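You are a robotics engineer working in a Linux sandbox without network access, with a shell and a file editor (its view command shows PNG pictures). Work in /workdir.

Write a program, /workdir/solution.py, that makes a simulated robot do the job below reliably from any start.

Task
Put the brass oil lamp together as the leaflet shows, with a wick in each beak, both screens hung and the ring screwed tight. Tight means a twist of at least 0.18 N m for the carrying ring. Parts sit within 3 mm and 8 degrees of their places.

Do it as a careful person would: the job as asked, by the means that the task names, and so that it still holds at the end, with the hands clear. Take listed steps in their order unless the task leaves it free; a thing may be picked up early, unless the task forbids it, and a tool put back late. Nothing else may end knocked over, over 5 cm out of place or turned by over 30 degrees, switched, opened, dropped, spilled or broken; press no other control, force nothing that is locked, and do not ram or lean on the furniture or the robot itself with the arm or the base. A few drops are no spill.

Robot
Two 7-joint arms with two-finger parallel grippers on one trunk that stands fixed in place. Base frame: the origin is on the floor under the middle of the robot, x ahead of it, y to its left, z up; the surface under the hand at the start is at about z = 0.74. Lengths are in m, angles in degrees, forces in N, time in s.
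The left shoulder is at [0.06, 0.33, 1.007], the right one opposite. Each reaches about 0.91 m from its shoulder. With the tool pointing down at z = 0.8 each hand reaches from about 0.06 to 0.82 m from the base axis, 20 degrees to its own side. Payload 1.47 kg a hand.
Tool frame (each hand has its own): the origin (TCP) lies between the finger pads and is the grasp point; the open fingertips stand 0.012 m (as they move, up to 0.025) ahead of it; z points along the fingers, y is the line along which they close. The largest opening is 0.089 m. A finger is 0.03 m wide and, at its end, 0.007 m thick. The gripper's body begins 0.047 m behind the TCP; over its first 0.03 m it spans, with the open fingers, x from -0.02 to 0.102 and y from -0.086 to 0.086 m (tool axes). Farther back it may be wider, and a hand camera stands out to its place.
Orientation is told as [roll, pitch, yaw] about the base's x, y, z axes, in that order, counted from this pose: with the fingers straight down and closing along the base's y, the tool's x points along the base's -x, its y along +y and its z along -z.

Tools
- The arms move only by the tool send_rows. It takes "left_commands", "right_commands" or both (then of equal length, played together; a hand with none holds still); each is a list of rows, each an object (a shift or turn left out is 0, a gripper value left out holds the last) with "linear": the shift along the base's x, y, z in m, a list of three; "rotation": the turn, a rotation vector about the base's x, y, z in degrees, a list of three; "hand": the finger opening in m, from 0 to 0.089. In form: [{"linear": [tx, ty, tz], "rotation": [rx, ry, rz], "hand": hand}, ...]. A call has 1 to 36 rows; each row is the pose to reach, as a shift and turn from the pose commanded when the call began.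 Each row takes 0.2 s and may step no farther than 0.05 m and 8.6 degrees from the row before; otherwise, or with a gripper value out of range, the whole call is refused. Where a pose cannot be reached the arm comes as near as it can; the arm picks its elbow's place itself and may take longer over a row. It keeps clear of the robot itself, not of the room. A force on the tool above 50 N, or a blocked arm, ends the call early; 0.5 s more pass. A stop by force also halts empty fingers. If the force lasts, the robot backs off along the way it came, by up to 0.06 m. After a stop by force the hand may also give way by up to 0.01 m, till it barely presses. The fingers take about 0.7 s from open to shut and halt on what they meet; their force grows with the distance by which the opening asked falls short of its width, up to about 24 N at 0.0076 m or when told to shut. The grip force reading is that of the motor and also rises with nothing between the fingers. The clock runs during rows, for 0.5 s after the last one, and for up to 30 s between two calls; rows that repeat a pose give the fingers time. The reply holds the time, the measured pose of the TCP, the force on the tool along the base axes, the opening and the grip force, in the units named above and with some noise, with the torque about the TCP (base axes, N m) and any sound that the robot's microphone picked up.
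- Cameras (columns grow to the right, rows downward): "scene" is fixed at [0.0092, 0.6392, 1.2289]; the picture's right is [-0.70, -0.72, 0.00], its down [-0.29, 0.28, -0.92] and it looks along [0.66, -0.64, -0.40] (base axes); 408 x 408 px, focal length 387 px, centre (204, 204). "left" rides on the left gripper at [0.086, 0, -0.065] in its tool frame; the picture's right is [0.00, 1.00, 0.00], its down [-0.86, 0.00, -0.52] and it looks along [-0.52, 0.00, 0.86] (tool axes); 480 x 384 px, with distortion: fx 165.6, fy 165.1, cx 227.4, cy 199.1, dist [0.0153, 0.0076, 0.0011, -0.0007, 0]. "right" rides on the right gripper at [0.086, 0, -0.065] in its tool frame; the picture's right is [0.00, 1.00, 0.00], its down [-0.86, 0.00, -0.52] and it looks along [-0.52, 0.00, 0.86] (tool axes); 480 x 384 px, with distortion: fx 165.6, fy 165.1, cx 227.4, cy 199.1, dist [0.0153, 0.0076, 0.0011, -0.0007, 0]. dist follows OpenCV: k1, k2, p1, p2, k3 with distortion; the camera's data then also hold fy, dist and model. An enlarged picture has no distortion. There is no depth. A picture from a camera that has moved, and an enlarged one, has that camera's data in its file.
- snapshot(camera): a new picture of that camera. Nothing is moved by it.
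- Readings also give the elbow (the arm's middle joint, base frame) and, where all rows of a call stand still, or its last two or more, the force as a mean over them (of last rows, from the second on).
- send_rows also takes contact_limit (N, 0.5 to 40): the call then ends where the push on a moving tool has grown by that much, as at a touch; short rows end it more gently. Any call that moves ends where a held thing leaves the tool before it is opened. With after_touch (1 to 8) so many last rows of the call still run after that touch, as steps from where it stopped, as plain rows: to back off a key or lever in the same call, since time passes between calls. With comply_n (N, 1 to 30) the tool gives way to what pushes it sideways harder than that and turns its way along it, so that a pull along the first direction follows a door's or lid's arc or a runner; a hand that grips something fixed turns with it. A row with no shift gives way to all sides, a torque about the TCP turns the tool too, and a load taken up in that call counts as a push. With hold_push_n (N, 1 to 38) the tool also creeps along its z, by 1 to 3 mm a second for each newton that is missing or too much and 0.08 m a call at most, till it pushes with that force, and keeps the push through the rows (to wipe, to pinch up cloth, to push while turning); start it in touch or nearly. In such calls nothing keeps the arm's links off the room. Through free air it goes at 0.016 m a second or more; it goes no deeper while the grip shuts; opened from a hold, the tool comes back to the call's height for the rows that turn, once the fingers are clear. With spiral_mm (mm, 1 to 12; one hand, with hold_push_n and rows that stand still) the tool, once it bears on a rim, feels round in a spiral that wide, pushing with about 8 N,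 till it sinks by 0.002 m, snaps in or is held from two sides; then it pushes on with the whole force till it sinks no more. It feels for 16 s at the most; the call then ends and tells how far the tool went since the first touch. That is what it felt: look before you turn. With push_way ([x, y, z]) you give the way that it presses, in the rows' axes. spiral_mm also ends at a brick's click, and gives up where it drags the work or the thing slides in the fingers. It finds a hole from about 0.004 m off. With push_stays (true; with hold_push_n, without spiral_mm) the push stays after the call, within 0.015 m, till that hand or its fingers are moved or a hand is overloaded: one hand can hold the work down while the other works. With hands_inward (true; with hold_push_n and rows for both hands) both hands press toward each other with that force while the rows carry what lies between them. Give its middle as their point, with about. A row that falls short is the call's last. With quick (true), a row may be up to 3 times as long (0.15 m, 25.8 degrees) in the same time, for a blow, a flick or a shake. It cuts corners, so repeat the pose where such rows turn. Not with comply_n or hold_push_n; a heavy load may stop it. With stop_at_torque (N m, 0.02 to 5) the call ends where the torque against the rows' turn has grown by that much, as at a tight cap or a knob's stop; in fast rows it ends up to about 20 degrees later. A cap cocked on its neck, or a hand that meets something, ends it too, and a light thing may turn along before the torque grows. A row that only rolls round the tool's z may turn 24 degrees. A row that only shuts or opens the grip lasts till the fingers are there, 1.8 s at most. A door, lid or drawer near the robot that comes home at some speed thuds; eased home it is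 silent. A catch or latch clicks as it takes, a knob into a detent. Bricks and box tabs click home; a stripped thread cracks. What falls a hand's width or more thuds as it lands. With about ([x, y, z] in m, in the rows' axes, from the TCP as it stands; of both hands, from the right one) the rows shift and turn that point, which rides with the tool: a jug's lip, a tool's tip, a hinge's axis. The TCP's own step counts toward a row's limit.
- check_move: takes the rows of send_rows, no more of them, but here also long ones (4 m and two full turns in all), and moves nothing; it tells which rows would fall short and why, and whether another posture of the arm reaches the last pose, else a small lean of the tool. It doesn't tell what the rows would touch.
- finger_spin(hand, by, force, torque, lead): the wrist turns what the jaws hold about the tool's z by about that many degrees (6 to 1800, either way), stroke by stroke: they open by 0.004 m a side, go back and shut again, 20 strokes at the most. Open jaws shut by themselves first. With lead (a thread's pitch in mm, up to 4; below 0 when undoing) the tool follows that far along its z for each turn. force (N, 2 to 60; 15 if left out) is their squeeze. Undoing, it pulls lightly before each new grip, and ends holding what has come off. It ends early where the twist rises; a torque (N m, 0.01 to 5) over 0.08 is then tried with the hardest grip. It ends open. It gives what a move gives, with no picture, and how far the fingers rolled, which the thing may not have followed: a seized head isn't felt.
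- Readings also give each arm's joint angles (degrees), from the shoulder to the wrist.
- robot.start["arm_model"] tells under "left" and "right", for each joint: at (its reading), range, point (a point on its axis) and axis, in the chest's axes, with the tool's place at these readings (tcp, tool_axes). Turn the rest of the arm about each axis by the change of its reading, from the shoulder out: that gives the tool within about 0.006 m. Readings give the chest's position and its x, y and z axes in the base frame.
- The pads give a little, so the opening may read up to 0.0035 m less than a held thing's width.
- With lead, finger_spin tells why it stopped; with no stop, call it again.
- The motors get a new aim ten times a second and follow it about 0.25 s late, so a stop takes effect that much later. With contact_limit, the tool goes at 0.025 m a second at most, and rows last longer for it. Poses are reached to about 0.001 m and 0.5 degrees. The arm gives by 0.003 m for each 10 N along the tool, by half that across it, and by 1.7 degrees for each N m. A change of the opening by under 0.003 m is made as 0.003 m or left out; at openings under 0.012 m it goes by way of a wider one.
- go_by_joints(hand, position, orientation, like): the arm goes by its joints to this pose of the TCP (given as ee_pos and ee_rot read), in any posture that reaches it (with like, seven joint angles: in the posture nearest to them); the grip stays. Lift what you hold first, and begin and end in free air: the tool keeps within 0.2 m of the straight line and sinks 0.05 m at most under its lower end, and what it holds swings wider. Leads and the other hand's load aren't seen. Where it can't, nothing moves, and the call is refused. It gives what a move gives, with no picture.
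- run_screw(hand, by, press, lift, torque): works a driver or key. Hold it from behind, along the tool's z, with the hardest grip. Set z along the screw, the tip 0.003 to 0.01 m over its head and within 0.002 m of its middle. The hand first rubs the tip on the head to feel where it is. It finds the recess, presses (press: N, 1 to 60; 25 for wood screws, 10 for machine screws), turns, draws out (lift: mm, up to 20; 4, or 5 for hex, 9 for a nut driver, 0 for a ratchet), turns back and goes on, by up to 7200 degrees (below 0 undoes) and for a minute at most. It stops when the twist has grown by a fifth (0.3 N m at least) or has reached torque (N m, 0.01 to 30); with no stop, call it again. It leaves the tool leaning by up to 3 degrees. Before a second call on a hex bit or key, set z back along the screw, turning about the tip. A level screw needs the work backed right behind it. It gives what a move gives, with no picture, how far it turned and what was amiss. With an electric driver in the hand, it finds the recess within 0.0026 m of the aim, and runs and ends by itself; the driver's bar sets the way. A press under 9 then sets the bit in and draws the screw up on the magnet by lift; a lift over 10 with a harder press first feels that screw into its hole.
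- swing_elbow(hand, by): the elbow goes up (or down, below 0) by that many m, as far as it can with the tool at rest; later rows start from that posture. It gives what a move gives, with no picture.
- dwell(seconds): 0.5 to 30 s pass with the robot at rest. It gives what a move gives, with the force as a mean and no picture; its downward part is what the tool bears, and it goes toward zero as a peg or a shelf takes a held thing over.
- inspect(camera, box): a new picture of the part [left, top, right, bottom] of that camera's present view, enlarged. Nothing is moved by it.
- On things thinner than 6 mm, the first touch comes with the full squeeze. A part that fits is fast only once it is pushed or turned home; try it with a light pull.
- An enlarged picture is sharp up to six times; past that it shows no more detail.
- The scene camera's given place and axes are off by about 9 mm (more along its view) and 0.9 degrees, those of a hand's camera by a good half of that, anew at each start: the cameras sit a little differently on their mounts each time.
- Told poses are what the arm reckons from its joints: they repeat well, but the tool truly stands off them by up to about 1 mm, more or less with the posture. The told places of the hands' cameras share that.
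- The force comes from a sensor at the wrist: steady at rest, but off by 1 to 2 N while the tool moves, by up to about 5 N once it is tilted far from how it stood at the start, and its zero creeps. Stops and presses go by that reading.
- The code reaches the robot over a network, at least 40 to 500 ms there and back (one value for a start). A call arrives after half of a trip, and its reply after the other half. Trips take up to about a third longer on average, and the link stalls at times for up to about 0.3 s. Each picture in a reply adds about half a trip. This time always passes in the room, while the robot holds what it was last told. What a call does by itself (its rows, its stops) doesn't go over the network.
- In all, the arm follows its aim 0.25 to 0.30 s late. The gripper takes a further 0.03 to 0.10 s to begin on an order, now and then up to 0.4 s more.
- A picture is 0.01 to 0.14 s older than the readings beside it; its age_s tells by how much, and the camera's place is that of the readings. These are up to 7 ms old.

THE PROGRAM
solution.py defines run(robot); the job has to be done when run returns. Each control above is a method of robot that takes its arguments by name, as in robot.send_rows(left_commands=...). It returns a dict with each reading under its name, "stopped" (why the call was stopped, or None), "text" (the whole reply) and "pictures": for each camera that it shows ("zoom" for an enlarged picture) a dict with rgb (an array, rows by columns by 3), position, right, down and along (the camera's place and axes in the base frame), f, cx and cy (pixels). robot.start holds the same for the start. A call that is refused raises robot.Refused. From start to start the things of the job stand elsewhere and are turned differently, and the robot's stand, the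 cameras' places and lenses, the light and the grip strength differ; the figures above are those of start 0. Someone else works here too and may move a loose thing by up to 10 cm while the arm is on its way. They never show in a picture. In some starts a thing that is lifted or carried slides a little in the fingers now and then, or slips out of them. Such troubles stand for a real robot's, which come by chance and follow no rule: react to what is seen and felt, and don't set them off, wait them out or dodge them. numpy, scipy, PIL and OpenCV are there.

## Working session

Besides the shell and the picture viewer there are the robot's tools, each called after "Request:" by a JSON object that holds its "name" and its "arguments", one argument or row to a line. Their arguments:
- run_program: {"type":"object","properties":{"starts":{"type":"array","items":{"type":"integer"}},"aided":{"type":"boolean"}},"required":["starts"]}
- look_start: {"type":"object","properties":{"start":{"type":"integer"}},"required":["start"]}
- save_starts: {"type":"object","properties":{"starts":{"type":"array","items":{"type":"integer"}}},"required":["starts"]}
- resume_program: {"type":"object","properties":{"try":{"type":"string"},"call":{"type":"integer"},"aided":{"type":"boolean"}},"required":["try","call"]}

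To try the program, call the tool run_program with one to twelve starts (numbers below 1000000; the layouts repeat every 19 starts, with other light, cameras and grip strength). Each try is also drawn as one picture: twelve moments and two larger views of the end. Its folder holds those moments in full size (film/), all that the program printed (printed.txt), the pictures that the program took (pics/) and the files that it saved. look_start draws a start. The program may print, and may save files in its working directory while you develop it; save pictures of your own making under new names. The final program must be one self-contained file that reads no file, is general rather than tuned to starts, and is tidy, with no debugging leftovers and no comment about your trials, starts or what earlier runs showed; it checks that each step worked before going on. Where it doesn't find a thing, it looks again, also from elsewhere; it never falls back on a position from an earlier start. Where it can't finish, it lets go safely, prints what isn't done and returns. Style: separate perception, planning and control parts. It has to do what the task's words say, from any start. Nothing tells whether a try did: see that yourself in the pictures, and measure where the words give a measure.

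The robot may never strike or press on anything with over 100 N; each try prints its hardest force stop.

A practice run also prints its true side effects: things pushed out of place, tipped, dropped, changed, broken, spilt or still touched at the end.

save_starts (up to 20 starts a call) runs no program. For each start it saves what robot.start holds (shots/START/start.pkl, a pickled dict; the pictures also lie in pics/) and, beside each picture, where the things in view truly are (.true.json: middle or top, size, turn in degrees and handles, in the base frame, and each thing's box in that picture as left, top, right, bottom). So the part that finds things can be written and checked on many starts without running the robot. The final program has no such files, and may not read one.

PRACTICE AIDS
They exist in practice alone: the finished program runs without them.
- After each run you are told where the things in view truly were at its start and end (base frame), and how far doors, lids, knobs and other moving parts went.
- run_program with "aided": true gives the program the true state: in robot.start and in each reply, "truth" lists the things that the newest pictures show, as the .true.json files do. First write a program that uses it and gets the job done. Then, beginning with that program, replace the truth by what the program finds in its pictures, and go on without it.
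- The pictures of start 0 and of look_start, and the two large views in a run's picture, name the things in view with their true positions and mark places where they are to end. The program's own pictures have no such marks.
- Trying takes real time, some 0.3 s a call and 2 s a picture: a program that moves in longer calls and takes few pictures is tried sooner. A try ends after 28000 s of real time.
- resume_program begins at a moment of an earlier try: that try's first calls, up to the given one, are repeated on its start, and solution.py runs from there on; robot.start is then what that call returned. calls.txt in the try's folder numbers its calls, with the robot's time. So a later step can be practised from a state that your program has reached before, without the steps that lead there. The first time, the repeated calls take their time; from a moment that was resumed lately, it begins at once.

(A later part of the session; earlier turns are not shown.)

```bash
cd /workdir && cat src/e_planning.py
```

```text
# ======================================================================================
# Planning: grips, seats and the ways to them
# ======================================================================================


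@dataclass(eq=False)
class Grip:
    """The tool's pose in a part's frame, the width between the pads and the middle of their contact."""
    tool: np.ndarray
    width: float
    contact: np.ndarray
    cost: float = 0.0


def grips(width, contact, leans, depth, shift=0, axes=np.eye(4), cost=0.0):
    """Grips that close along y of `axes`, with the camera on either side (sizes in mm, leans in degrees).

    The tool points down and leans over to the +x side. The fingertips reach `depth` past the contact,
    and the pads' middle lies `shift` beside it, towards their upper edge.
    """
    contact, pad = MM * np.array(contact, float), pose((shift * MM, 0, depth * MM - fingertip(width * MM)))
    return [Grip(pose(contact) @ axes @ spin(Y, lean * DEG) @ TOOL_DOWN @ pad @ spin(Z, flip), width * MM, contact, cost)
            for lean in leans for flip in (0, np.pi)]


def about_z(degrees):
    return spin(Z, degrees * DEG)


GRIPS = {
    FOOT: grips(7, (0, 0, 180), (0,), 14) + grips(7, (0, 0, 180), (25, 50), 14, cost=0.2),
    BALUSTER: grips(24, (0, 0, 37), (37, 42), 8) + grips(33, (0, 0, 12), (70, 85, 100), 7, 5, cost=0.5)
    + grips(33, (0, 0, 12), (130, 180), 7, cost=0.5),
    DISH: grips(22, (0, 0, 19.5), (37, 42), 6, 7),
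    BEAD: grips(26.4, (0, 0, 10), (35, 40), 5, 9) + grips(26.4, (0, 0, 10), (75, 90), 8, 6, cost=0.5),
    FONT: grips(53, (0, 0, 26), (0,), 4, axes=about_z(45)) + grips(53, (0, 0, 26), (30,), 5, 3, about_z(45), 0.3)
    + grips(53, (0, 0, 26), (180,), 2.5, axes=about_z(45), cost=0.5),
    WICK: grips(11.8, (0, 0, 20), (0,), 5.5) + grips(11.8, (0, 0, 22), (25,), 4.8, cost=0.3)
    + grips(11.8, (0, 0, 23.5), (45,), 3.2, -12.8, cost=0.5) + grips(11.8, (0, 0, 20), (98,), 4.5, 10.5, cost=0.3),
    COVER: grips(21, (0, 0, 25), (0,), 9) + grips(21, (0, 0, 25), (25, 45), 5.5, 7, cost=0.3)
    + grips(54, (0, 0, 1.5), (120, 150, 180), 6, cost=0.5),
    ARM: grips(20.8, (0, 0, 14), (0,), 10) + grips(20.8, (0, 0, 15), (-25, 25), 6, cost=0.3)
    + [grip for turn in range(30, 180, 30) for grip in grips(20.8, (0, 0, 17), (0,), 5, axes=about_z(turn), cost=0.3)]
    + [grip for side in (1, -1) for roll, width in ((0, 5.6), (90, 6.9))
       for grip in grips(width, (side * 48, 0, 7), (0, 180), 4, axes=spin(X, roll * DEG), cost=0.5)],
    SCREEN: grips(48, (-1, 0, 1.6), (20, 35, 50, 67, 80, 90), 8) + grips(48, (-1, 0, 8), (20, 35, 50), 6, cost=0.3)
    + grips(48, (-1, 0, 1.6), (50, 67, 80, 90), 5, cost=0.4)
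    + [grip for roll in (33, -33) for grip in grips(53.5, (-1, 0, 1.3), (50, 67, 85, 100), 6, 0, spin(X, roll * DEG), 0.7)]
    + grips(8.6, (-14, 0, 8), (-90,), 8, cost=0.3) + grips(8.6, (-14, 0, 8), (-110, -70), 4, cost=0.5)
    + [grip for way in (-90, -60, -30, 0, 30, 60, 90)
       for grip in grips(1.9, (-1, 10 * np.sin(way * DEG), -23), (180 - way,), 6, axes=about_z(90), cost=0.7)],
    RING: grips(6, (0, 0, 53), (0,), 11) + grips(40.8, (0, 0, 36.3), (100,), 4.5, -9, about_z(90))
    + grips(40.8, (0, 0, 36.3), (80, 90, 115), 2.5, -9, about_z(90), 0.4),
}
STACK = {BALUSTER: 40 * MM, DISH: 78 * MM, BEAD: 98 * MM, FONT: 118 * MM, COVER: 148 * MM, ARM: 174 * MM, RING: 196 * MM}
SPARES = ((16 * MM, 0.0), (8 * MM, 0.4))  # how much wider than a part the fingers open, and the cost of that
HOVER = 0.025
GOOD_ENOUGH, PASSING, NO_WAY = 1.2, 4.0, 100.0  # costs: of a plan that needs no rival, of a handover, of no plan


@dataclass(eq=False)
class Seat:
    """Where a part belongs on its host, and how deep it goes in there."""
    host: Thing
    local: np.ndarray
    depth: float

    @property
    def frame(self):
        return self.host.frame @ self.local


@dataclass(eq=False)
class Reach:
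    """A hand's way into a piece of work: tool poses from the entry to the work, and the posture at the entry."""
    cost: float
    hand: object
    target: object
    grip: Grip
    opening: float
    way: np.ndarray
    posture: np.ndarray


def cheapest(options):
    return min((option for option in options if option), key=lambda option: option.cost, default=None)


def symmetries(shape):
    count = shape.order or 24
    return np.array([spin(Z, 2 * np.pi * i / count) for i in range(count)])


def backed(tools, directions, distances):
    """For each tool pose, the poses at these distances from it along its direction."""
    ways = np.repeat(tools[:, None], len(distances), axis=1)
    ways[..., :3, 3] += np.broadcast_to(directions, (len(tools), 3))[:, None] * np.array(distances)[:, None]
    return ways


def tightness(gaps, roomy=0.012):
    """The cost of passing things so closely."""
    return np.where(gaps > 1.5 * MM, 1.5 * (1 - np.minimum(gaps / roomy, 1)) ** 2, np.inf)


def way_gap(space, ways, boxes):
    """The least gap of the hand along each way; the work, at its end, is looked at first."""
    gaps = np.full(len(ways), AMPLE)
    for step in reversed(range(ways.shape[1])):
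        open_ways = np.flatnonzero(gaps > 0)
        gaps[open_ways] = np.minimum(gaps[open_ways], space.hand_gap(ways[open_ways, step], boxes))
    return gaps


def best_postures(space, ways):
    """For each way, the best posture at its entry and the cost of following it from there (inf if it can't)."""
    postures, costs = np.zeros((len(ways), 7)), np.full(len(ways), np.inf)
    if len(ways) == 0:
        return postures, costs
    chain = space.chain
    entries, index = chain.postures(ways[:, 0])
    q, slack, gap = entries, np.full(len(index), np.inf), np.full(len(index), AMPLE)
    for step in range(ways.shape[1]):
        if len(q) == 0:
            return postures, costs
        q, arrived = chain.track(q, ways[index, step], rounds=6)
        slack, gap = np.minimum(slack, chain.slack(q)), np.minimum(gap, space.arm_gap(q))
        keep = arrived & (slack > 0) & (gap > 3 * MM)
        entries, index, q, slack, gap = entries[keep], index[keep], q[keep], slack[keep], gap[keep]
    strain = 1.5 * (1 - np.minimum(slack / (25 * DEG), 1)) ** 2 + tightness(gap, AMPLE)
    strain += abs(entries[:, [2, 4, 6]]) @ (0.1, 0.15, 0.03)
    for k in np.argsort(-strain):
        postures[index[k]], costs[index[k]] = entries[k], strain[k]
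    return postures, costs


def best_reach(hand, space, target, grip, ways, extras=0.0):
    """The best of the ways to take or leave a part with a grip, or None."""
    near = norm(ways[..., :3, 3] - 0.25 * ways[..., :3, 2] - hand.chain.shoulder).max(axis=1) < 0.75
    near &= space.floor_gap(ways[:, -1], hand_boxes(grip.width)) > MM
    ways, extras = ways[near], np.broadcast_to(extras, len(ways))[near]
    options = np.array([tightness(way_gap(space, ways, hand_boxes(grip.width + spare))) + cost for spare, cost in SPARES])
    costs = grip.cost + extras + options.min(axis=0)
    usable = np.flatnonzero(np.isfinite(costs))
    postures, strains = best_postures(space, ways[usable])
    if not np.isfinite(strains).any():
        return None
    best = np.argmin(costs[usable] + strains)
    k = usable[best]
    opening = grip.width + SPARES[np.argmin(options[:, k])][0]
    return Reach(costs[k] + strains[best], hand, target, grip, opening, ways[k], postures[best])


def plan_pick(hand, space, part, grip):
    """The best way to take a part off the table with a grip: straight down, or along the tool."""
    tools = part.frame @ symmetries(part.shape) @ grip.tool
    tools = tools[tools[:, 2, 2] < -0.3]
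    leaning = tools[tools[:, 2, 2] > -0.97]
    distances = (0.085, 0.05, 0.02, 0)
    ways = np.concatenate([backed(tools, Z, distances), backed(leaning, unit(0.4 * Z - leaning[:, :3, 2]), distances)])
    return best_reach(hand, space, part, grip, ways, 0.3 * (np.arange(len(ways)) >= len(tools)))


def plan_place(hand, space, shape, seat, grip):
    """The best way to lower a part into its seat with a grip."""
    tools = seat.frame @ symmetries(shape) @ grip.tool
    upright = tools[:, 2, 2] < (-0.99 if shape is RING else 0.15)
    heights = np.r_[seat.depth + HOVER, np.linspace(seat.depth, 0, int(seat.depth / 0.05) + 2)]
    return best_reach(hand, space, seat, grip, backed(tools[upright], Z, heights + release_height(shape)))


def release_height(shape):
    """How far over its seat a part is let go: with the font, the rod's tip would meet the palm."""
    return 2 * MM if shape is FONT else 0.0


@dataclass
class World:
    """What is known of the table, the things on it and the hands. `lamp` lists the foot and what is on it."""
    table: Table
    hands: list
    things: list = field(default_factory=list)
    lamp: list = field(default_factory=list)

    def other(self, hand):
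        return self.hands[hand is self.hands[0]]

    def loose(self, shape=None):
        held = [hand.load for hand in self.hands]
        return [thing for thing in self.things if thing not in self.lamp + held and shape in (None, thing.shape)]

    def mounted(self, shape):
        return [thing for thing in self.lamp if thing.shape is shape]

    def space(self, hand, posture=None, work=(), ignoring=()):
        """The room for a hand, with the other arm where it is or else in the given posture."""
        other = self.other(hand)
        tools, links = other.chain.spheres(other.q if posture is None else posture)
        things = [thing for thing in self.things if thing not in (hand.load, *work, *ignoring)]
        things.append(Thing(hand_shape(round(other.opening / MM)), tools[0]))
        return Space(hand.chain, self.table, np.vstack([links[0], other.chain.column()]), cloud_of(things), cloud_of(work))

    def free_space(self, hand, work=(), ignoring=()):
        """The room for a hand once the other one is out of the way."""
        return self.space(hand, self.other(hand).home, work, ignoring)


def cloud_of(things):
    return np.vstack([np.empty((0, 4))] + [thing.cloud for thing in things])


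def free_seats(world, shape):
    """The seats on the lamp that wait for a part of this shape."""
    foot = world.lamp[0]
    if shape is WICK:
        seats = [Seat(world.mounted(FONT)[0], turn @ pose((50 * MM, 0, 18.4 * MM)), 11.6 * MM) for turn in symmetries(FONT)]
    elif shape is SCREEN:
        seats = [Seat(world.mounted(ARM)[0], turn @ pose((88 * MM, 0, 1.7 * MM)), 13.3 * MM) for turn in symmetries(ARM)]
    else:
        host = world.mounted(FONT)[0] if shape is ARM else foot
        # The screen arm is to lie square to the right hand's reach, so that this hand gets at both its ends.
        turn = heading(foot.frame[:3, 3] - world.hands[1].chain.shoulder) + np.pi / 2 - heading(host.frame[:2, 0])
        turn -= wrap(turn, np.pi / 2) * (shape is ARM)
        height = foot.frame[2, 3] + STACK[shape] - host.frame[2, 3]
        seats = [Seat(host, pose(height * Z) @ spin(Z, turn), FOOT.height - STACK[shape])]
    return [seat for seat in seats if all(norm(seat.frame[:3, 3] - part.frame[:3, 3]) > 0.01 for part in world.mounted(shape))]


def plan_fetch(world, parts, seats):
    """Shares the seats out among the parts. Returns the easiest pick and its seat, or None.

    The hand that picks a part can seat it, or else pass it to the other hand.
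    """
    shape = parts[0].shape

    @cache
    def room(hand, part):
        return world.free_space(hand, [part]) if part else world.free_space(hand, world.lamp, parts)

    @cache
    def pick(hand, part, grip):
        return plan_pick(hand, room(hand, part), part, grip)

    @cache
    def place(hand, seat, grip):
        return plan_place(hand, room(hand, None), shape, seat, grip)

    def route(part, seat):
        picks, best, least = [], None, NO_WAY
        for grip in sorted(GRIPS[shape], key=lambda grip: grip.cost):
            if least < GOOD_ENOUGH + 2 * grip.cost:
                break
            for option in filter(None, (pick(hand, part, grip) for hand in world.hands)):
                picks.append(option)
                onward = option.cost < least and place(option.hand, seat, grip)
                if onward and option.cost + onward.cost < least:
                    best, least = option, option.cost + onward.cost
        for option in sorted(picks, key=lambda option: option.cost)[:8]:
            if option.cost + PASSING < least:
                onward = [place(world.other(option.hand), seat, grip) for grip in GRIPS[shape]]
                if plan_meeting(world, option.hand, part, option.grip, onward):
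                    return option.cost + PASSING, option
        return least, best

    routes = [[route(part, seat) for seat in seats] for part in parts]
    costs = np.array([[cost for cost, _ in row] for row in routes])
    i, j = min(zip(*linear_sum_assignment(costs)), key=lambda pair: costs[pair])
    return (routes[i][j][1], seats[j]) if costs[i, j] < NO_WAY else None


def mating_grips(shape, held, onward):
    """How the other hand can take a held part, clear of the hand that holds it: (cost, place, way in the part's frame)."""
    holding = Thing(hand_shape(round(held.width / MM)), held.tool).cloud
    parting = np.vstack([Thing(hand_shape(round((held.width + SPARES[1][0]) / MM)), held.tool @ pose(-back * Z)).cloud
                         for back in (0, 0.015, 0.04)])
    options = []
    for place in filter(None, onward):
        tools = symmetries(shape) @ place.grip.tool
        ways = backed(tools, -tools[:, :3, 2], (0.085, 0.04, 0.015, 0))
        open_hand = hand_boxes(place.grip.width + SPARES[0][0])
        gaps = box_gap(ways.reshape(-1, 4, 4), open_hand, holding).reshape(len(ways), -1).min(axis=1)
        gaps = np.minimum(gaps, box_gap(tools, hand_boxes(place.grip.width), np.vstack([holding, parting])))
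        if gaps.max() > 2.5 * MM:
            options.append((place.cost + tightness(gaps.max()), place, ways[np.argmax(gaps)]))
    return sorted(options, key=lambda option: option[0])


def plan_meeting(world, giver, part, held, onward):
    """Where one hand passes a part to the other, for one of the onward places: the ways of both, or None."""
    taker, table, random = world.other(giver), world.table, np.random.default_rng(0)
    spaces = {hand: world.free_space(hand, ignoring=[part]) for hand in world.hands}
    giving = backed(held.tool[None], -held.tool[:3, 2], (0, 0.04, 0.085))[0]
    for _, place, taking in mating_grips(part.shape, held, onward)[:3]:
        frames = np.tile(np.eye(4), (6000, 1, 1))
        frames[:, :3, :3] = Rotation.random(len(frames), random).as_matrix()
        frames[:, :3, 3] = random.uniform((table.front + 0.06, -0.25, table.top + 0.1), (0.62, 0.25, table.top + 0.32), (len(frames), 3))
        sides = ((giver, giving, held, SPARES[1][0]), (taker, taking, place.grip, SPARES[0][0]))
        for hand, way, _, _ in sides:
            ahead = frames[:, :3, :3] @ way[0, :3, 2]
            frames = frames[(ahead[:, 2] < 0.1) & (ahead[:, 0] > -0.3) & (ahead[:, 1] * hand.side < 0.1)]
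        frames = frames[:250]
        costs, postures = 3 * (frames[:, 2, 3] - table.top), []
        for hand, way, grip, spare in sides:
            ways, boxes = frames[:, None] @ way, hand_boxes(grip.width + spare)
            gaps = np.minimum(way_gap(spaces[hand], ways[:, [0, -1]], boxes), spaces[hand].floor_gap(ways[:, -1], boxes))
            entries, strains = best_postures(spaces[hand], ways)
            costs = costs + strains + 2 * tightness(gaps - 0.015)
            postures.append(entries)
        for k in np.argsort(costs)[:min(np.isfinite(costs).sum(), 10)]:
            arrived = taker.chain.track(postures[1][k], frames[k] @ taking[-1:], rounds=8)[0]
            if world.space(taker, postures[0][k], ignoring=[part]).arm_gap(np.vstack([postures[1][k], arrived])).min() > 0.01:
                return [Reach(costs[k], hand, part, grip, grip.width + spare, frames[k] @ way, entries[k])
                        for (hand, way, grip, spare), entries in zip(sides, postures)]
    return None


def distances_to(things, spots):
    """How far each spot on the table is from each thing, seen from above."""
    return np.array([cKDTree(thing.cloud[:, :2]).query(spots[:, :2])[0] for thing in things])


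def choose_site(world):
    """Where to build the lamp: in good reach of both hands and away from the parts that go on late.

    Returns the foot's place and the parts that have to be set aside for it.
    """
    foot, table = world.lamp[0], world.table
    spots = level_grid(np.arange(max(table.front + 0.08, 0.36), 0.64, 0.01), np.arange(-0.16, 0.17, 0.01)).reshape(-1, 3)
    spots = np.vstack([foot.frame[:3, 3], spots])
    things = world.loose()
    distances = distances_to(things, spots)
    blocking = distances < 0.072
    blocking[:, 0] = False
    costs = 0.7 * (np.arange(len(spots)) > 0) + 3 * abs(spots[:, 1])
    for hand in world.hands:
        costs += (np.maximum(norm((spots - hand.chain.shoulder)[:, :2]) - 0.54, 0) / 0.05) ** 2
    for thing, distance, blocks in zip(things, distances, blocking):
        late = thing.shape in (WICK, COVER, ARM, SCREEN, RING)
        crowding = (1.5 if late else 0.3) * np.maximum(1 - (distance - 0.07) / (0.08 if late else 0.04), 0) ** 2
        moving = np.inf if thing.shape not in GRIPS else 1.5 if thing.frame[2, 2] > 0.99 else 3.0
        costs += np.where(blocks, moving, crowding)
    best = np.argmin(costs)
    return spots[best], [thing for thing, blocks in zip(things, blocking) if blocks[best]]


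def spare_seats(world, part, frame, site):
    """Free spots on the table for a part that lies as in this pose, near it and well away from the lamp's site."""
    table = world.table
    spots = level_grid(np.arange(table.front, table.back, 0.03), np.arange(table.right, table.left, 0.03)).reshape(-1, 3)
    room = distances_to([thing for thing in world.things if thing is not part], spots).min(axis=0) - part.shape.radius
    usable = table.holds(spots, part.shape.radius + 0.04) & (room > 0.025) & (norm(spots - site) > part.shape.radius + 0.15)
    reach = np.min([norm(spots - hand.chain.shoulder) for hand in world.hands], axis=0)
    costs = norm(spots - part.middle) + 4 * np.maximum(0.06 - room, 0) + 2 * np.maximum(reach - 0.55, 0)
    low = np.r_[carry(frame, part.shape.middle)[:2], carry(frame, part.shape.vertices)[:, 2].min()]
    return [Seat(Thing(part.shape, pose(spot - low) @ frame), np.eye(4), 0.05) for spot in spots[usable][np.argsort(costs[usable])[:3]]]


def plan_shift(world, site):
    """How a hand takes the foot by its rod to the site: the pick, and the least height that clears the things."""
    foot = world.lamp[0]
    shift = site - foot.frame[:3, 3]
    path = foot.frame[:3, 3] + np.linspace(0, 1, 40)[:, None] * shift
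    passed = [thing for thing, distance in zip(world.loose(), distances_to(world.loose(), path)) if distance.min() < 0.07]
    lift = max([thing.cloud[:, 2].max() - world.table.top + 0.004 for thing in passed], default=0) + 0.008
    picks = []
    for hand, grip in itertools.product(world.hands, GRIPS[FOOT]):
        tools = foot.frame @ symmetries(FOOT) @ grip.tool
        steps = [(0.085, 0), (0, 0), (lift, 0), (lift, 0.33), (lift, 0.67), (lift, 1), (0, 1), (0.085, 1)]
        ways = np.stack([pose(height * Z + share * shift) @ tools for height, share in steps], axis=1)
        picks.append(best_reach(hand, world.free_space(hand, ignoring=[foot]), foot, grip, ways))
    pick = cheapest(picks)
    return pick and replace(pick, way=pick.way[:2]), lift
```

```bash
cd /workdir && cat dev/lib.py dev/tfind.py dev/tplan.py dev/e1.py dev/xbot.py dev/xb.sh
```

```text
import pickle,re,time,sys,glob,os
os.chdir('/workdir')
for f in sorted(glob.glob('src/*.py')): exec(compile(open(f).read(),f,'exec'))
np.set_printoptions(precision=2,suppress=True,linewidth=200)
exec(open('dev/truth.py').read())
def survey(s):
    L=pickle.load(open(f'runs/01{3+(s>9)}_start{s}/log.pkl','rb')); cams={e['hand']:Camera(e['pic'],e['tool']) for e in L[:2]}
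    B=hand_boxes(.089); bl=lambda e:(e['tool']@B[0][:-2],B[1][:-2]+MM)
    W=[View([e['pic']],cams[e['hand']],bl(e)) for e in L[:2]]
    for v in W: learn_table_colour(v)
    return W,[View([a['pic'],b['pic']],cams[a['hand']],bl(a)) for a,b in zip(L[2::2],L[3::2])],cams
def overlay(v,things,scene=None,reach=3,flip=True,scale=1):
    im=cv2.resize(v.rgb,None,fx=scale,fy=scale,interpolation=cv2.INTER_CUBIC)
    for t in things:
        e=trace(t,v,*surroundings(t,v,scene or things),spacing=3)
        if e is None: continue
        seek(e,v,t.shape.colour,reach)
        for p,o,w in zip(e.pixels,e.offsets,e.weights):
            q=np.round((p+.5)*scale-.5).astype(int); im[q[1]:q[1]+scale,q[0]:q[0]+scale]=(0,255,0) if w>.5 and abs(o)<1.5 else (255,0,255)
    return im[::-1,::-1] if flip else im
def wire(v,th,K=1,im=None):
    im=cv2.resize(v.rgb,None,fx=K,fy=K,interpolation=cv2.INTER_CUBIC) if im is None else im
    for t in th:
        if not v.may_show(t): continue
        px,hs=v.hulls(t.shape,t.frame); px=(px+.5)*K-.5
        for h in hs.values(): cv2.polylines(im,[np.round(np.clip(px[h],-1e4,1e4)*8).astype(np.int32)],True,(0,255,255),1,cv2.LINE_AA,3)
    return im
def sheet(ims,cols,out='v/a.png'):
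    ims=list(ims); h=max(i.shape[0] for i in ims); w=max(i.shape[1] for i in ims)
    ims=[np.pad(i,((0,h-i.shape[0]),(0,w-i.shape[1]),(0,0))) for i in ims]; ims+=[ims[0]*0]*(-len(ims)%cols)
    cv2.imwrite(out,np.vstack([np.hstack(ims[i:i+cols]) for i in range(0,len(ims),cols)])[...,::-1])
def crop(v,P,half,size=240,th=()):
    px,d=v.project(np.array(P)); r=half*v.f/d; k=size/2/r
    import copy; u=copy.copy(v); u.f=v.f*k; u.centre=(v.centre-px)*k+size/2; u.size=np.array([size,size])
    u.rgb=cv2.warpAffine(v.rgb,np.array([[k,0,size/2-k*px[0]],[0,k,size/2-k*px[1]]]),(size,size),flags=cv2.INTER_CUBIC)
    return wire(u,th)[::-1,::-1]
KIND={'lamp foot':FOOT,'lamp baluster':BALUSTER,'drip dish':DISH,'brass bead':BEAD,'oil font':FONT,'wick holder':WICK,'domed cover':COVER,'screen arm':ARM,'wick stand':STAND,'screen rest':REST,'carrying ring':RING,'lamp screen':SCREEN}
def tilt_of(t): return np.degrees(np.arccos(np.clip(t.frame[2,2],-1,1)))
NAMED={s.name:s for s in (*STOCK,LEAFLET)}
def saved(s):
    W,V,cams=survey(s); d=pickle.load(open(f'dev/scene{s}.pkl','rb'))
    for h,c in cams.items(): c.correction=d['corr'][h]
    return V,[Thing(NAMED[n],f) for n,f in d['things']],Table(**d['table'])
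exec(open('/workdir/dev/lib.py').read())
for s in map(int,sys.argv[1:]):
    t0=time.time(); W,V,cams=survey(s); table=find_table(W); leaf=find_leaflet(W+V,table); t1=time.time()
    calibrate(V,[leaf],table); t2=time.time()
    th=find_things([k for k,n in STOCK.items() for _ in range(n)],V,[leaf],table); t3=time.time()
    fit(th,V,th+[leaf],(2,1.5,1,1),list(cams.values())); leaf=find_leaflet(W+V,table)
    msg=''; worst=0
    for t in truth(s):
        if t['name']=='leaflet': msg+=f" leaflet {(carry(leaf.frame,(.0965,0,0))[:2]-t['centre'][:2])*1000}"; continue
        c=[a for a in th if a.shape is KIND[t['name']]]
        if not c: msg+=f" MISSING {t['name']}"; continue
        a=min(c,key=lambda a:norm(a.middle-t['centre'])); d=norm(a.middle-t['centre'])*1000; dt=tilt_of(a)-t['tilt']
        if d>2.5 or abs(dt)>4: msg+=f" [{t['name']} {d:.1f}mm tilt {tilt_of(a):.0f}/{t['tilt']}]"
        else: worst=max(worst,d)
    print(s,f'T {table.front:.3f} {table.back:.3f} {table.right:.3f} {table.left:.3f} leaf {leaf.frame[:2,3]} {np.degrees(heading(leaf.frame[:2,0])):.0f} t={t1-t0:.0f},{t2-t1:.0f},{t3-t2:.0f} n={len(th)} worst {worst:.1f} minmerit {min(merit(a,V) for a in th):.2f}',msg,flush=True)
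    pickle.dump(dict(table=vars(table),things=[(a.shape.name,a.frame) for a in th+[leaf]],corr={h:c.correction for h,c in cams.items()}),open(f'dev/scene{s}.pkl','wb'))
exec(open('/workdir/dev/lib.py').read())
class H:
    def __init__(s,st,n):
        s.name=n; s.side=1 if n=='left' else -1; s.chain=Chain(st['arm_model'][n],pose(st['chest position'])); s.opening=.089; s.load=None
        s.home=s.q=s.chain.postures([tool_pose([.3,s.side*.36,1.12],[0,0,180])])[0][0]
def world(s):
    d=pickle.load(open(f'dev/scene{s}.pkl','rb')); st=pickle.load(open(f'shots/{s}/start.pkl','rb'))
    w=World(Table(**d['table']),[H(st,n) for n in('left','right')],[Thing(NAMED[n],f) for n,f in d['things']]); w.lamp=w.loose(FOOT)
    for t in w.things:
        if t.shape is WICK and t.frame[2,2]<.9: t.frame=t.frame@spin(Z,heading(t.frame[2,:2]))
        if t.shape is not LEAFLET and abs(carry(t.frame,t.shape.vertices)[:,2].min()-.74)<.003: t.frame=raised(t.frame,.74-carry(t.frame,t.shape.vertices)[:,2].min())
    return w
def sim(s):
    w=world(s); t0=time.time(); site,aside=choose_site(w); out=f'{s} site {site[:2]} aside {[a.shape.name for a in aside]}'
    for a in aside:
        seats=spare_seats(w,a,a.frame,site); p=plan_fetch(w,[a],seats); out+=f' {p and round(p[0].cost,1)}'; a.frame=seats[0].frame
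    if norm(site-w.lamp[0].frame[:3,3])>.001:
        p,lift=plan_shift(w,site); out+=f' shift {p and (p.hand.name[0],round(float(p.cost),1))} {lift:.3f}'; w.lamp[0].frame=pose(site)
    out+='\n   '
    for shape in (BALUSTER,DISH,BEAD,FONT,WICK,WICK,WICK,WICK,COVER,ARM,SCREEN,SCREEN,RING):
        seats=free_seats(w,shape); p=plan_fetch(w,w.loose(shape),seats); out+=' '+shape.name.split()[-1][:3]+':'
        if not p: out+='NONE'; part=w.loose(shape)[0]; seat=seats[0]
        else:
            p,seat=p; seats=[seat]; part=p.target; h=p.hand; h.load=part; sp=w.free_space(h,w.lamp); q=cheapest(plan_place(h,sp,shape,z,p.grip) for z in seats); out+=f'{h.name[0]}{GRIPS[shape].index(p.grip)}/{p.cost:.1f}'
            if not q or q.cost>PASSING:
                o=w.other(h); sp=w.free_space(o,w.lamp,[part]); on=[cheapest(plan_place(o,sp,shape,z,g) for z in seats) for g in GRIPS[shape]]
                m=plan_meeting(w,h,part,p.grip,on)
                if m: q=[x for x in on if x and x.grip is m[1].grip][0]; out+=f'>{GRIPS[shape].index(q.grip)}/{m[0].cost:.1f}'
            out+=f'/{q.cost:.1f}'; seat=q.target; h.load=None
        part.frame=seat.frame; w.lamp.append(part)
    print(out,f't={time.time()-t0:.0f}',flush=True)
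if __name__=='__main__':
    for s in map(int,sys.argv[1:]): sim(s)
def run(robot):
    b=XBot(robot); T=robot.start['truth']
    b.truth=[]; b.table=Tab(top=.74,right=min(-.55,robot.start['right_elbow'][1]-.12),back=.9)
    for h in('left','right'):
        U=b.cmd[h].copy(); U[2,3]=max(U[2,3],1.09); b.line(h,U)
    b.go('left',[tool_pose([.40,.25,1.12],[0,0,y]) for y in(0,10)])
    b.go('right',[tool_pose([.40,-.25,1.12],[0,0,y]) for y in(0,-10)])
    b.shot('left',[0,0,480,384]); b.shot('right',[0,0,480,384])
    U={}
    for t in T+b.log[0]['truth']+b.log[1]['truth']: U[t['name'],tuple(t['centre'])]=t
    b.world([t for t in U.values() if t['name']!='leaflet'])
    x0=b.table.back-.72; y0=b.table.right
    b.go('right',tool_pose([.3,-.36,1.12],[0,0,0]))
    for h,y,s in(('left',y0+.86,1),('right',y0+.38,-1)):
        for x,dy0,yaw,el in((x0+.02,0,0,58),(x0+.14,-.07,10,50),(x0+.47,-.03,170,66),(x0+.30,.03,180,59)):
            G=[]
            for dy in (0,10,20):
              for back in(0,.04,.08):
                T=spin(Z,s*(yaw+dy)*DEG)@spin(Y,(el-58.87)*DEG)@TOOL_DOWN
                G.append(pose(np.array([x-back,y+s*dy0,1.125])-T[:3,:3]@MOUNT[:3,3])@T)
            if b.go(h,G):
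                b.shot(h,[32,70,232,230]); b.shot(h,[222,70,422,230])
        b.go(h,tool_pose([.32,s*.4,1.1],[0,0,180]))
    b.save()
import pickle,time
np.set_printoptions(precision=4,suppress=True,linewidth=200)
class Tab:
    def __init__(s,**k): s.__dict__.update(k)
MOUNT=np.eye(4); MOUNT[:3,3]=(.0862,0,-.0642); MOUNT[:3,:3]=np.array([[0,1,0],[-.856,0,-.517],[-.517,0,.856]]).T
MOUNT[:3,:3]=Rotation.from_matrix(MOUNT[:3,:3]).as_matrix()
def cam_pose(target,dist,az,el,off=0):
    d=np.array([np.cos(el)*np.cos(az),np.cos(el)*np.sin(az),-np.sin(el)])
    T=spin(Z,az)@spin(Y,el+off-58.87*DEG)@TOOL_DOWN
    return pose(np.array(target)-d*dist-T[:3,:3]@MOUNT[:3,3])@T
class XBot:
    def __init__(s,robot):
        s.r=robot; s.last=robot.start; s.log=[]
        s.ch={h:Chain(robot.start['arm_model'][h],pose(robot.start['chest position'])) for h in('left','right')}
        s.cmd={h:s.tool(h) for h in s.ch}; s.open={h:.089 for h in s.ch}; s.truth=[]; s.skip=None
    def world(s,truth):
        s.truth=truth
        ws=[t for t in truth if t['name']=='wick stand'][0]['centre']
        s.table=Tab(top=.74,right=round((ws[1]-.35)/.05)*.05,back=round((ws[0]-.022)/.05)*.05-.06+.72)
    def find(s,name): return [np.array(t['centre']) for t in s.truth if t['name']==name]
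    def space(s,h):
        P=[]
        for t in s.truth:
            if t['name']==s.skip: continue
            c=np.array(t['centre']); z=np.array(t['size'])/2
            if t['name']=='lamp foot':
                P+=[[c[0],c[1],k,.005] for k in np.arange(.74,.947,.004)]; c=c*(1,1,0)+(0,0,.755); z=np.array([.06,.06,.012])
            if t['tilt']: z=np.array([.03,.03,.015]) if t['name']!='wick holder' else np.array([.017,.017,.008]); c=c+(0,0,.008)
            g=np.stack(np.meshgrid(*[np.linspace(-a,a,int(a/.004)+2) for a in z]),-1).reshape(-1,3)
            P+=np.c_[carry(pose(c)@spin(Z,t['yaw']*DEG),g),np.full(len(g),.002)].tolist()
        P+=[[s.table.back-.27+.55*k,y,.74+k,.02] for k in np.arange(0,.27,.02) for y in s.table.right+np.arange(.04,.58,.02)]
        o='left' if h=='right' else 'right'
        T,L=s.ch[o].spheres(s.q(o))
        return Space(s.ch[h],s.table,np.array(P),np.vstack([L[0],hand_spheres(T)[0],s.ch[o].column()]))
    def q(s,h): return np.radians(s.last[h+'_joint angles'])
    def tool(s,h): return tool_pose(s.last[h+'_ee_pos'],s.last[h+'_ee_rot'])
    def go(s,h,goals,need=.008):
        sp=s.space(h); c=s.ch[h]; B=hand_boxes(s.open[h]); goals=np.array(goals).reshape(-1,4,4)
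        q,i=c.postures(goals); q2,ok=c.track(np.tile(s.q(h),(len(goals),1)),goals,16); ok&=c.slack(q2)>0
        q=np.vstack([q,q2[ok]]); i=np.r_[i,np.flatnonzero(ok)]
        if not len(q): print('unreachable',goals[0][:3,3]); return False
        hg=sp.hand_gap(goals,B)[i]; ag=sp.arm_gap(q)
        cost=effort(s.q(h),q)*.5+abs(q[:,4])*.5+np.maximum(0,.4-c.slack(q))*3+(.03-ag)*30+i*.3
        for k in [k for k in np.argsort(cost) if hg[k]>need and ag[k]>0][:3]:
            way=plan_travel(sp,s.q(h),q[k],B)
            if way is None: continue
            for w in way:
                T=c.forward(w)[0][0]
                try: s.last=s.r.go_by_joints(hand=h,position=T[:3,3].tolist(),orientation=tool_angles(T).tolist(),like=np.degrees(w).tolist())
                except s.r.Refused as e: print('REFUSED',e,np.degrees(s.q(h)),np.degrees(w)); break
                s.cmd[h]=T
                if s.last['stopped'] or abs(s.q(h)-w).max()>.3: print('GO',s.last['stopped'],np.degrees(s.q(h)-w),np.degrees(w))
            else: return True
        print('no way',goals[0][:3,3],hg.max(),ag.max()); return False
    def line(s,h,T=None,hand=None,step=.03,ang=8,hold=0,**kw):
        a=s.cmd[h]; T=a if T is None else T
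        W=straight_way(a,T,step,ang*DEG)+[T]*hold
        rows=[dict(linear=(w[:3,3]-a[:3,3]).tolist(),rotation=np.degrees(turn_between(a,w)).tolist(),**({} if hand is None else {'hand':hand})) for w in W]
        s.last=s.r.send_rows(**{h+'_commands':rows},**kw); s.cmd[h]=T
        if hand is not None: s.open[h]=hand
        if s.last['stopped'] or norm(s.tool(h)[:3,3]-T[:3,3])>.003: print('LINE',s.last['stopped'],s.tool(h)[:3,3]-T[:3,3]); s.cmd[h]=s.tool(h)
        return s.last
    def shot(s,h,box,name=None):
        r=s.r.inspect(camera=h,box=[int(round(b)) for b in box]); z=r['pictures']['zoom']
        s.log.append(dict(name=name,hand=h,pic=z,tool=s.tool(h),gap=s.last[h+'_finger_gap'],q=s.q(h),truth=r.get('truth'),box=box))
        if name: cv2.imwrite(name+'.png',z['rgb'][::-1,::-1,::-1])
    def zoom(s,h,P,half,name=None,cam=None):
        q=carry(inverse(s.tool(h)@MOUNT),P); u=227.4+165.6*q[0]/q[2]; v=199.1+165.1*q[1]/q[2]
        w=max(half/q[2]*165.6*1.25,40); hh=w*.8
        u=np.clip(u,w,480-w); v=np.clip(v,hh,384-hh)
        s.shot(h,[u-w,v-hh,u+w,v+hh],name)
    def view(s,h,name,P,half,d,az,el,spread=(0,)):
        if s.go(h,[cam_pose(P,d,(az+k)*DEG,el*DEG) for k in spread]): s.zoom(h,P,half,name)
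    def save(s): pickle.dump(s.log,open('log.pkl','wb'))
#!/bin/bash
# xb.sh experiment start
(cat src/a_geometry.py src/b_shapes.py src/d_kinematics.py dev/xbot.py; python3 -c "
exec(open('dev/truth.py').read()); print('TR=',truth($2))"; cat dev/$1.py) > solution.py
```

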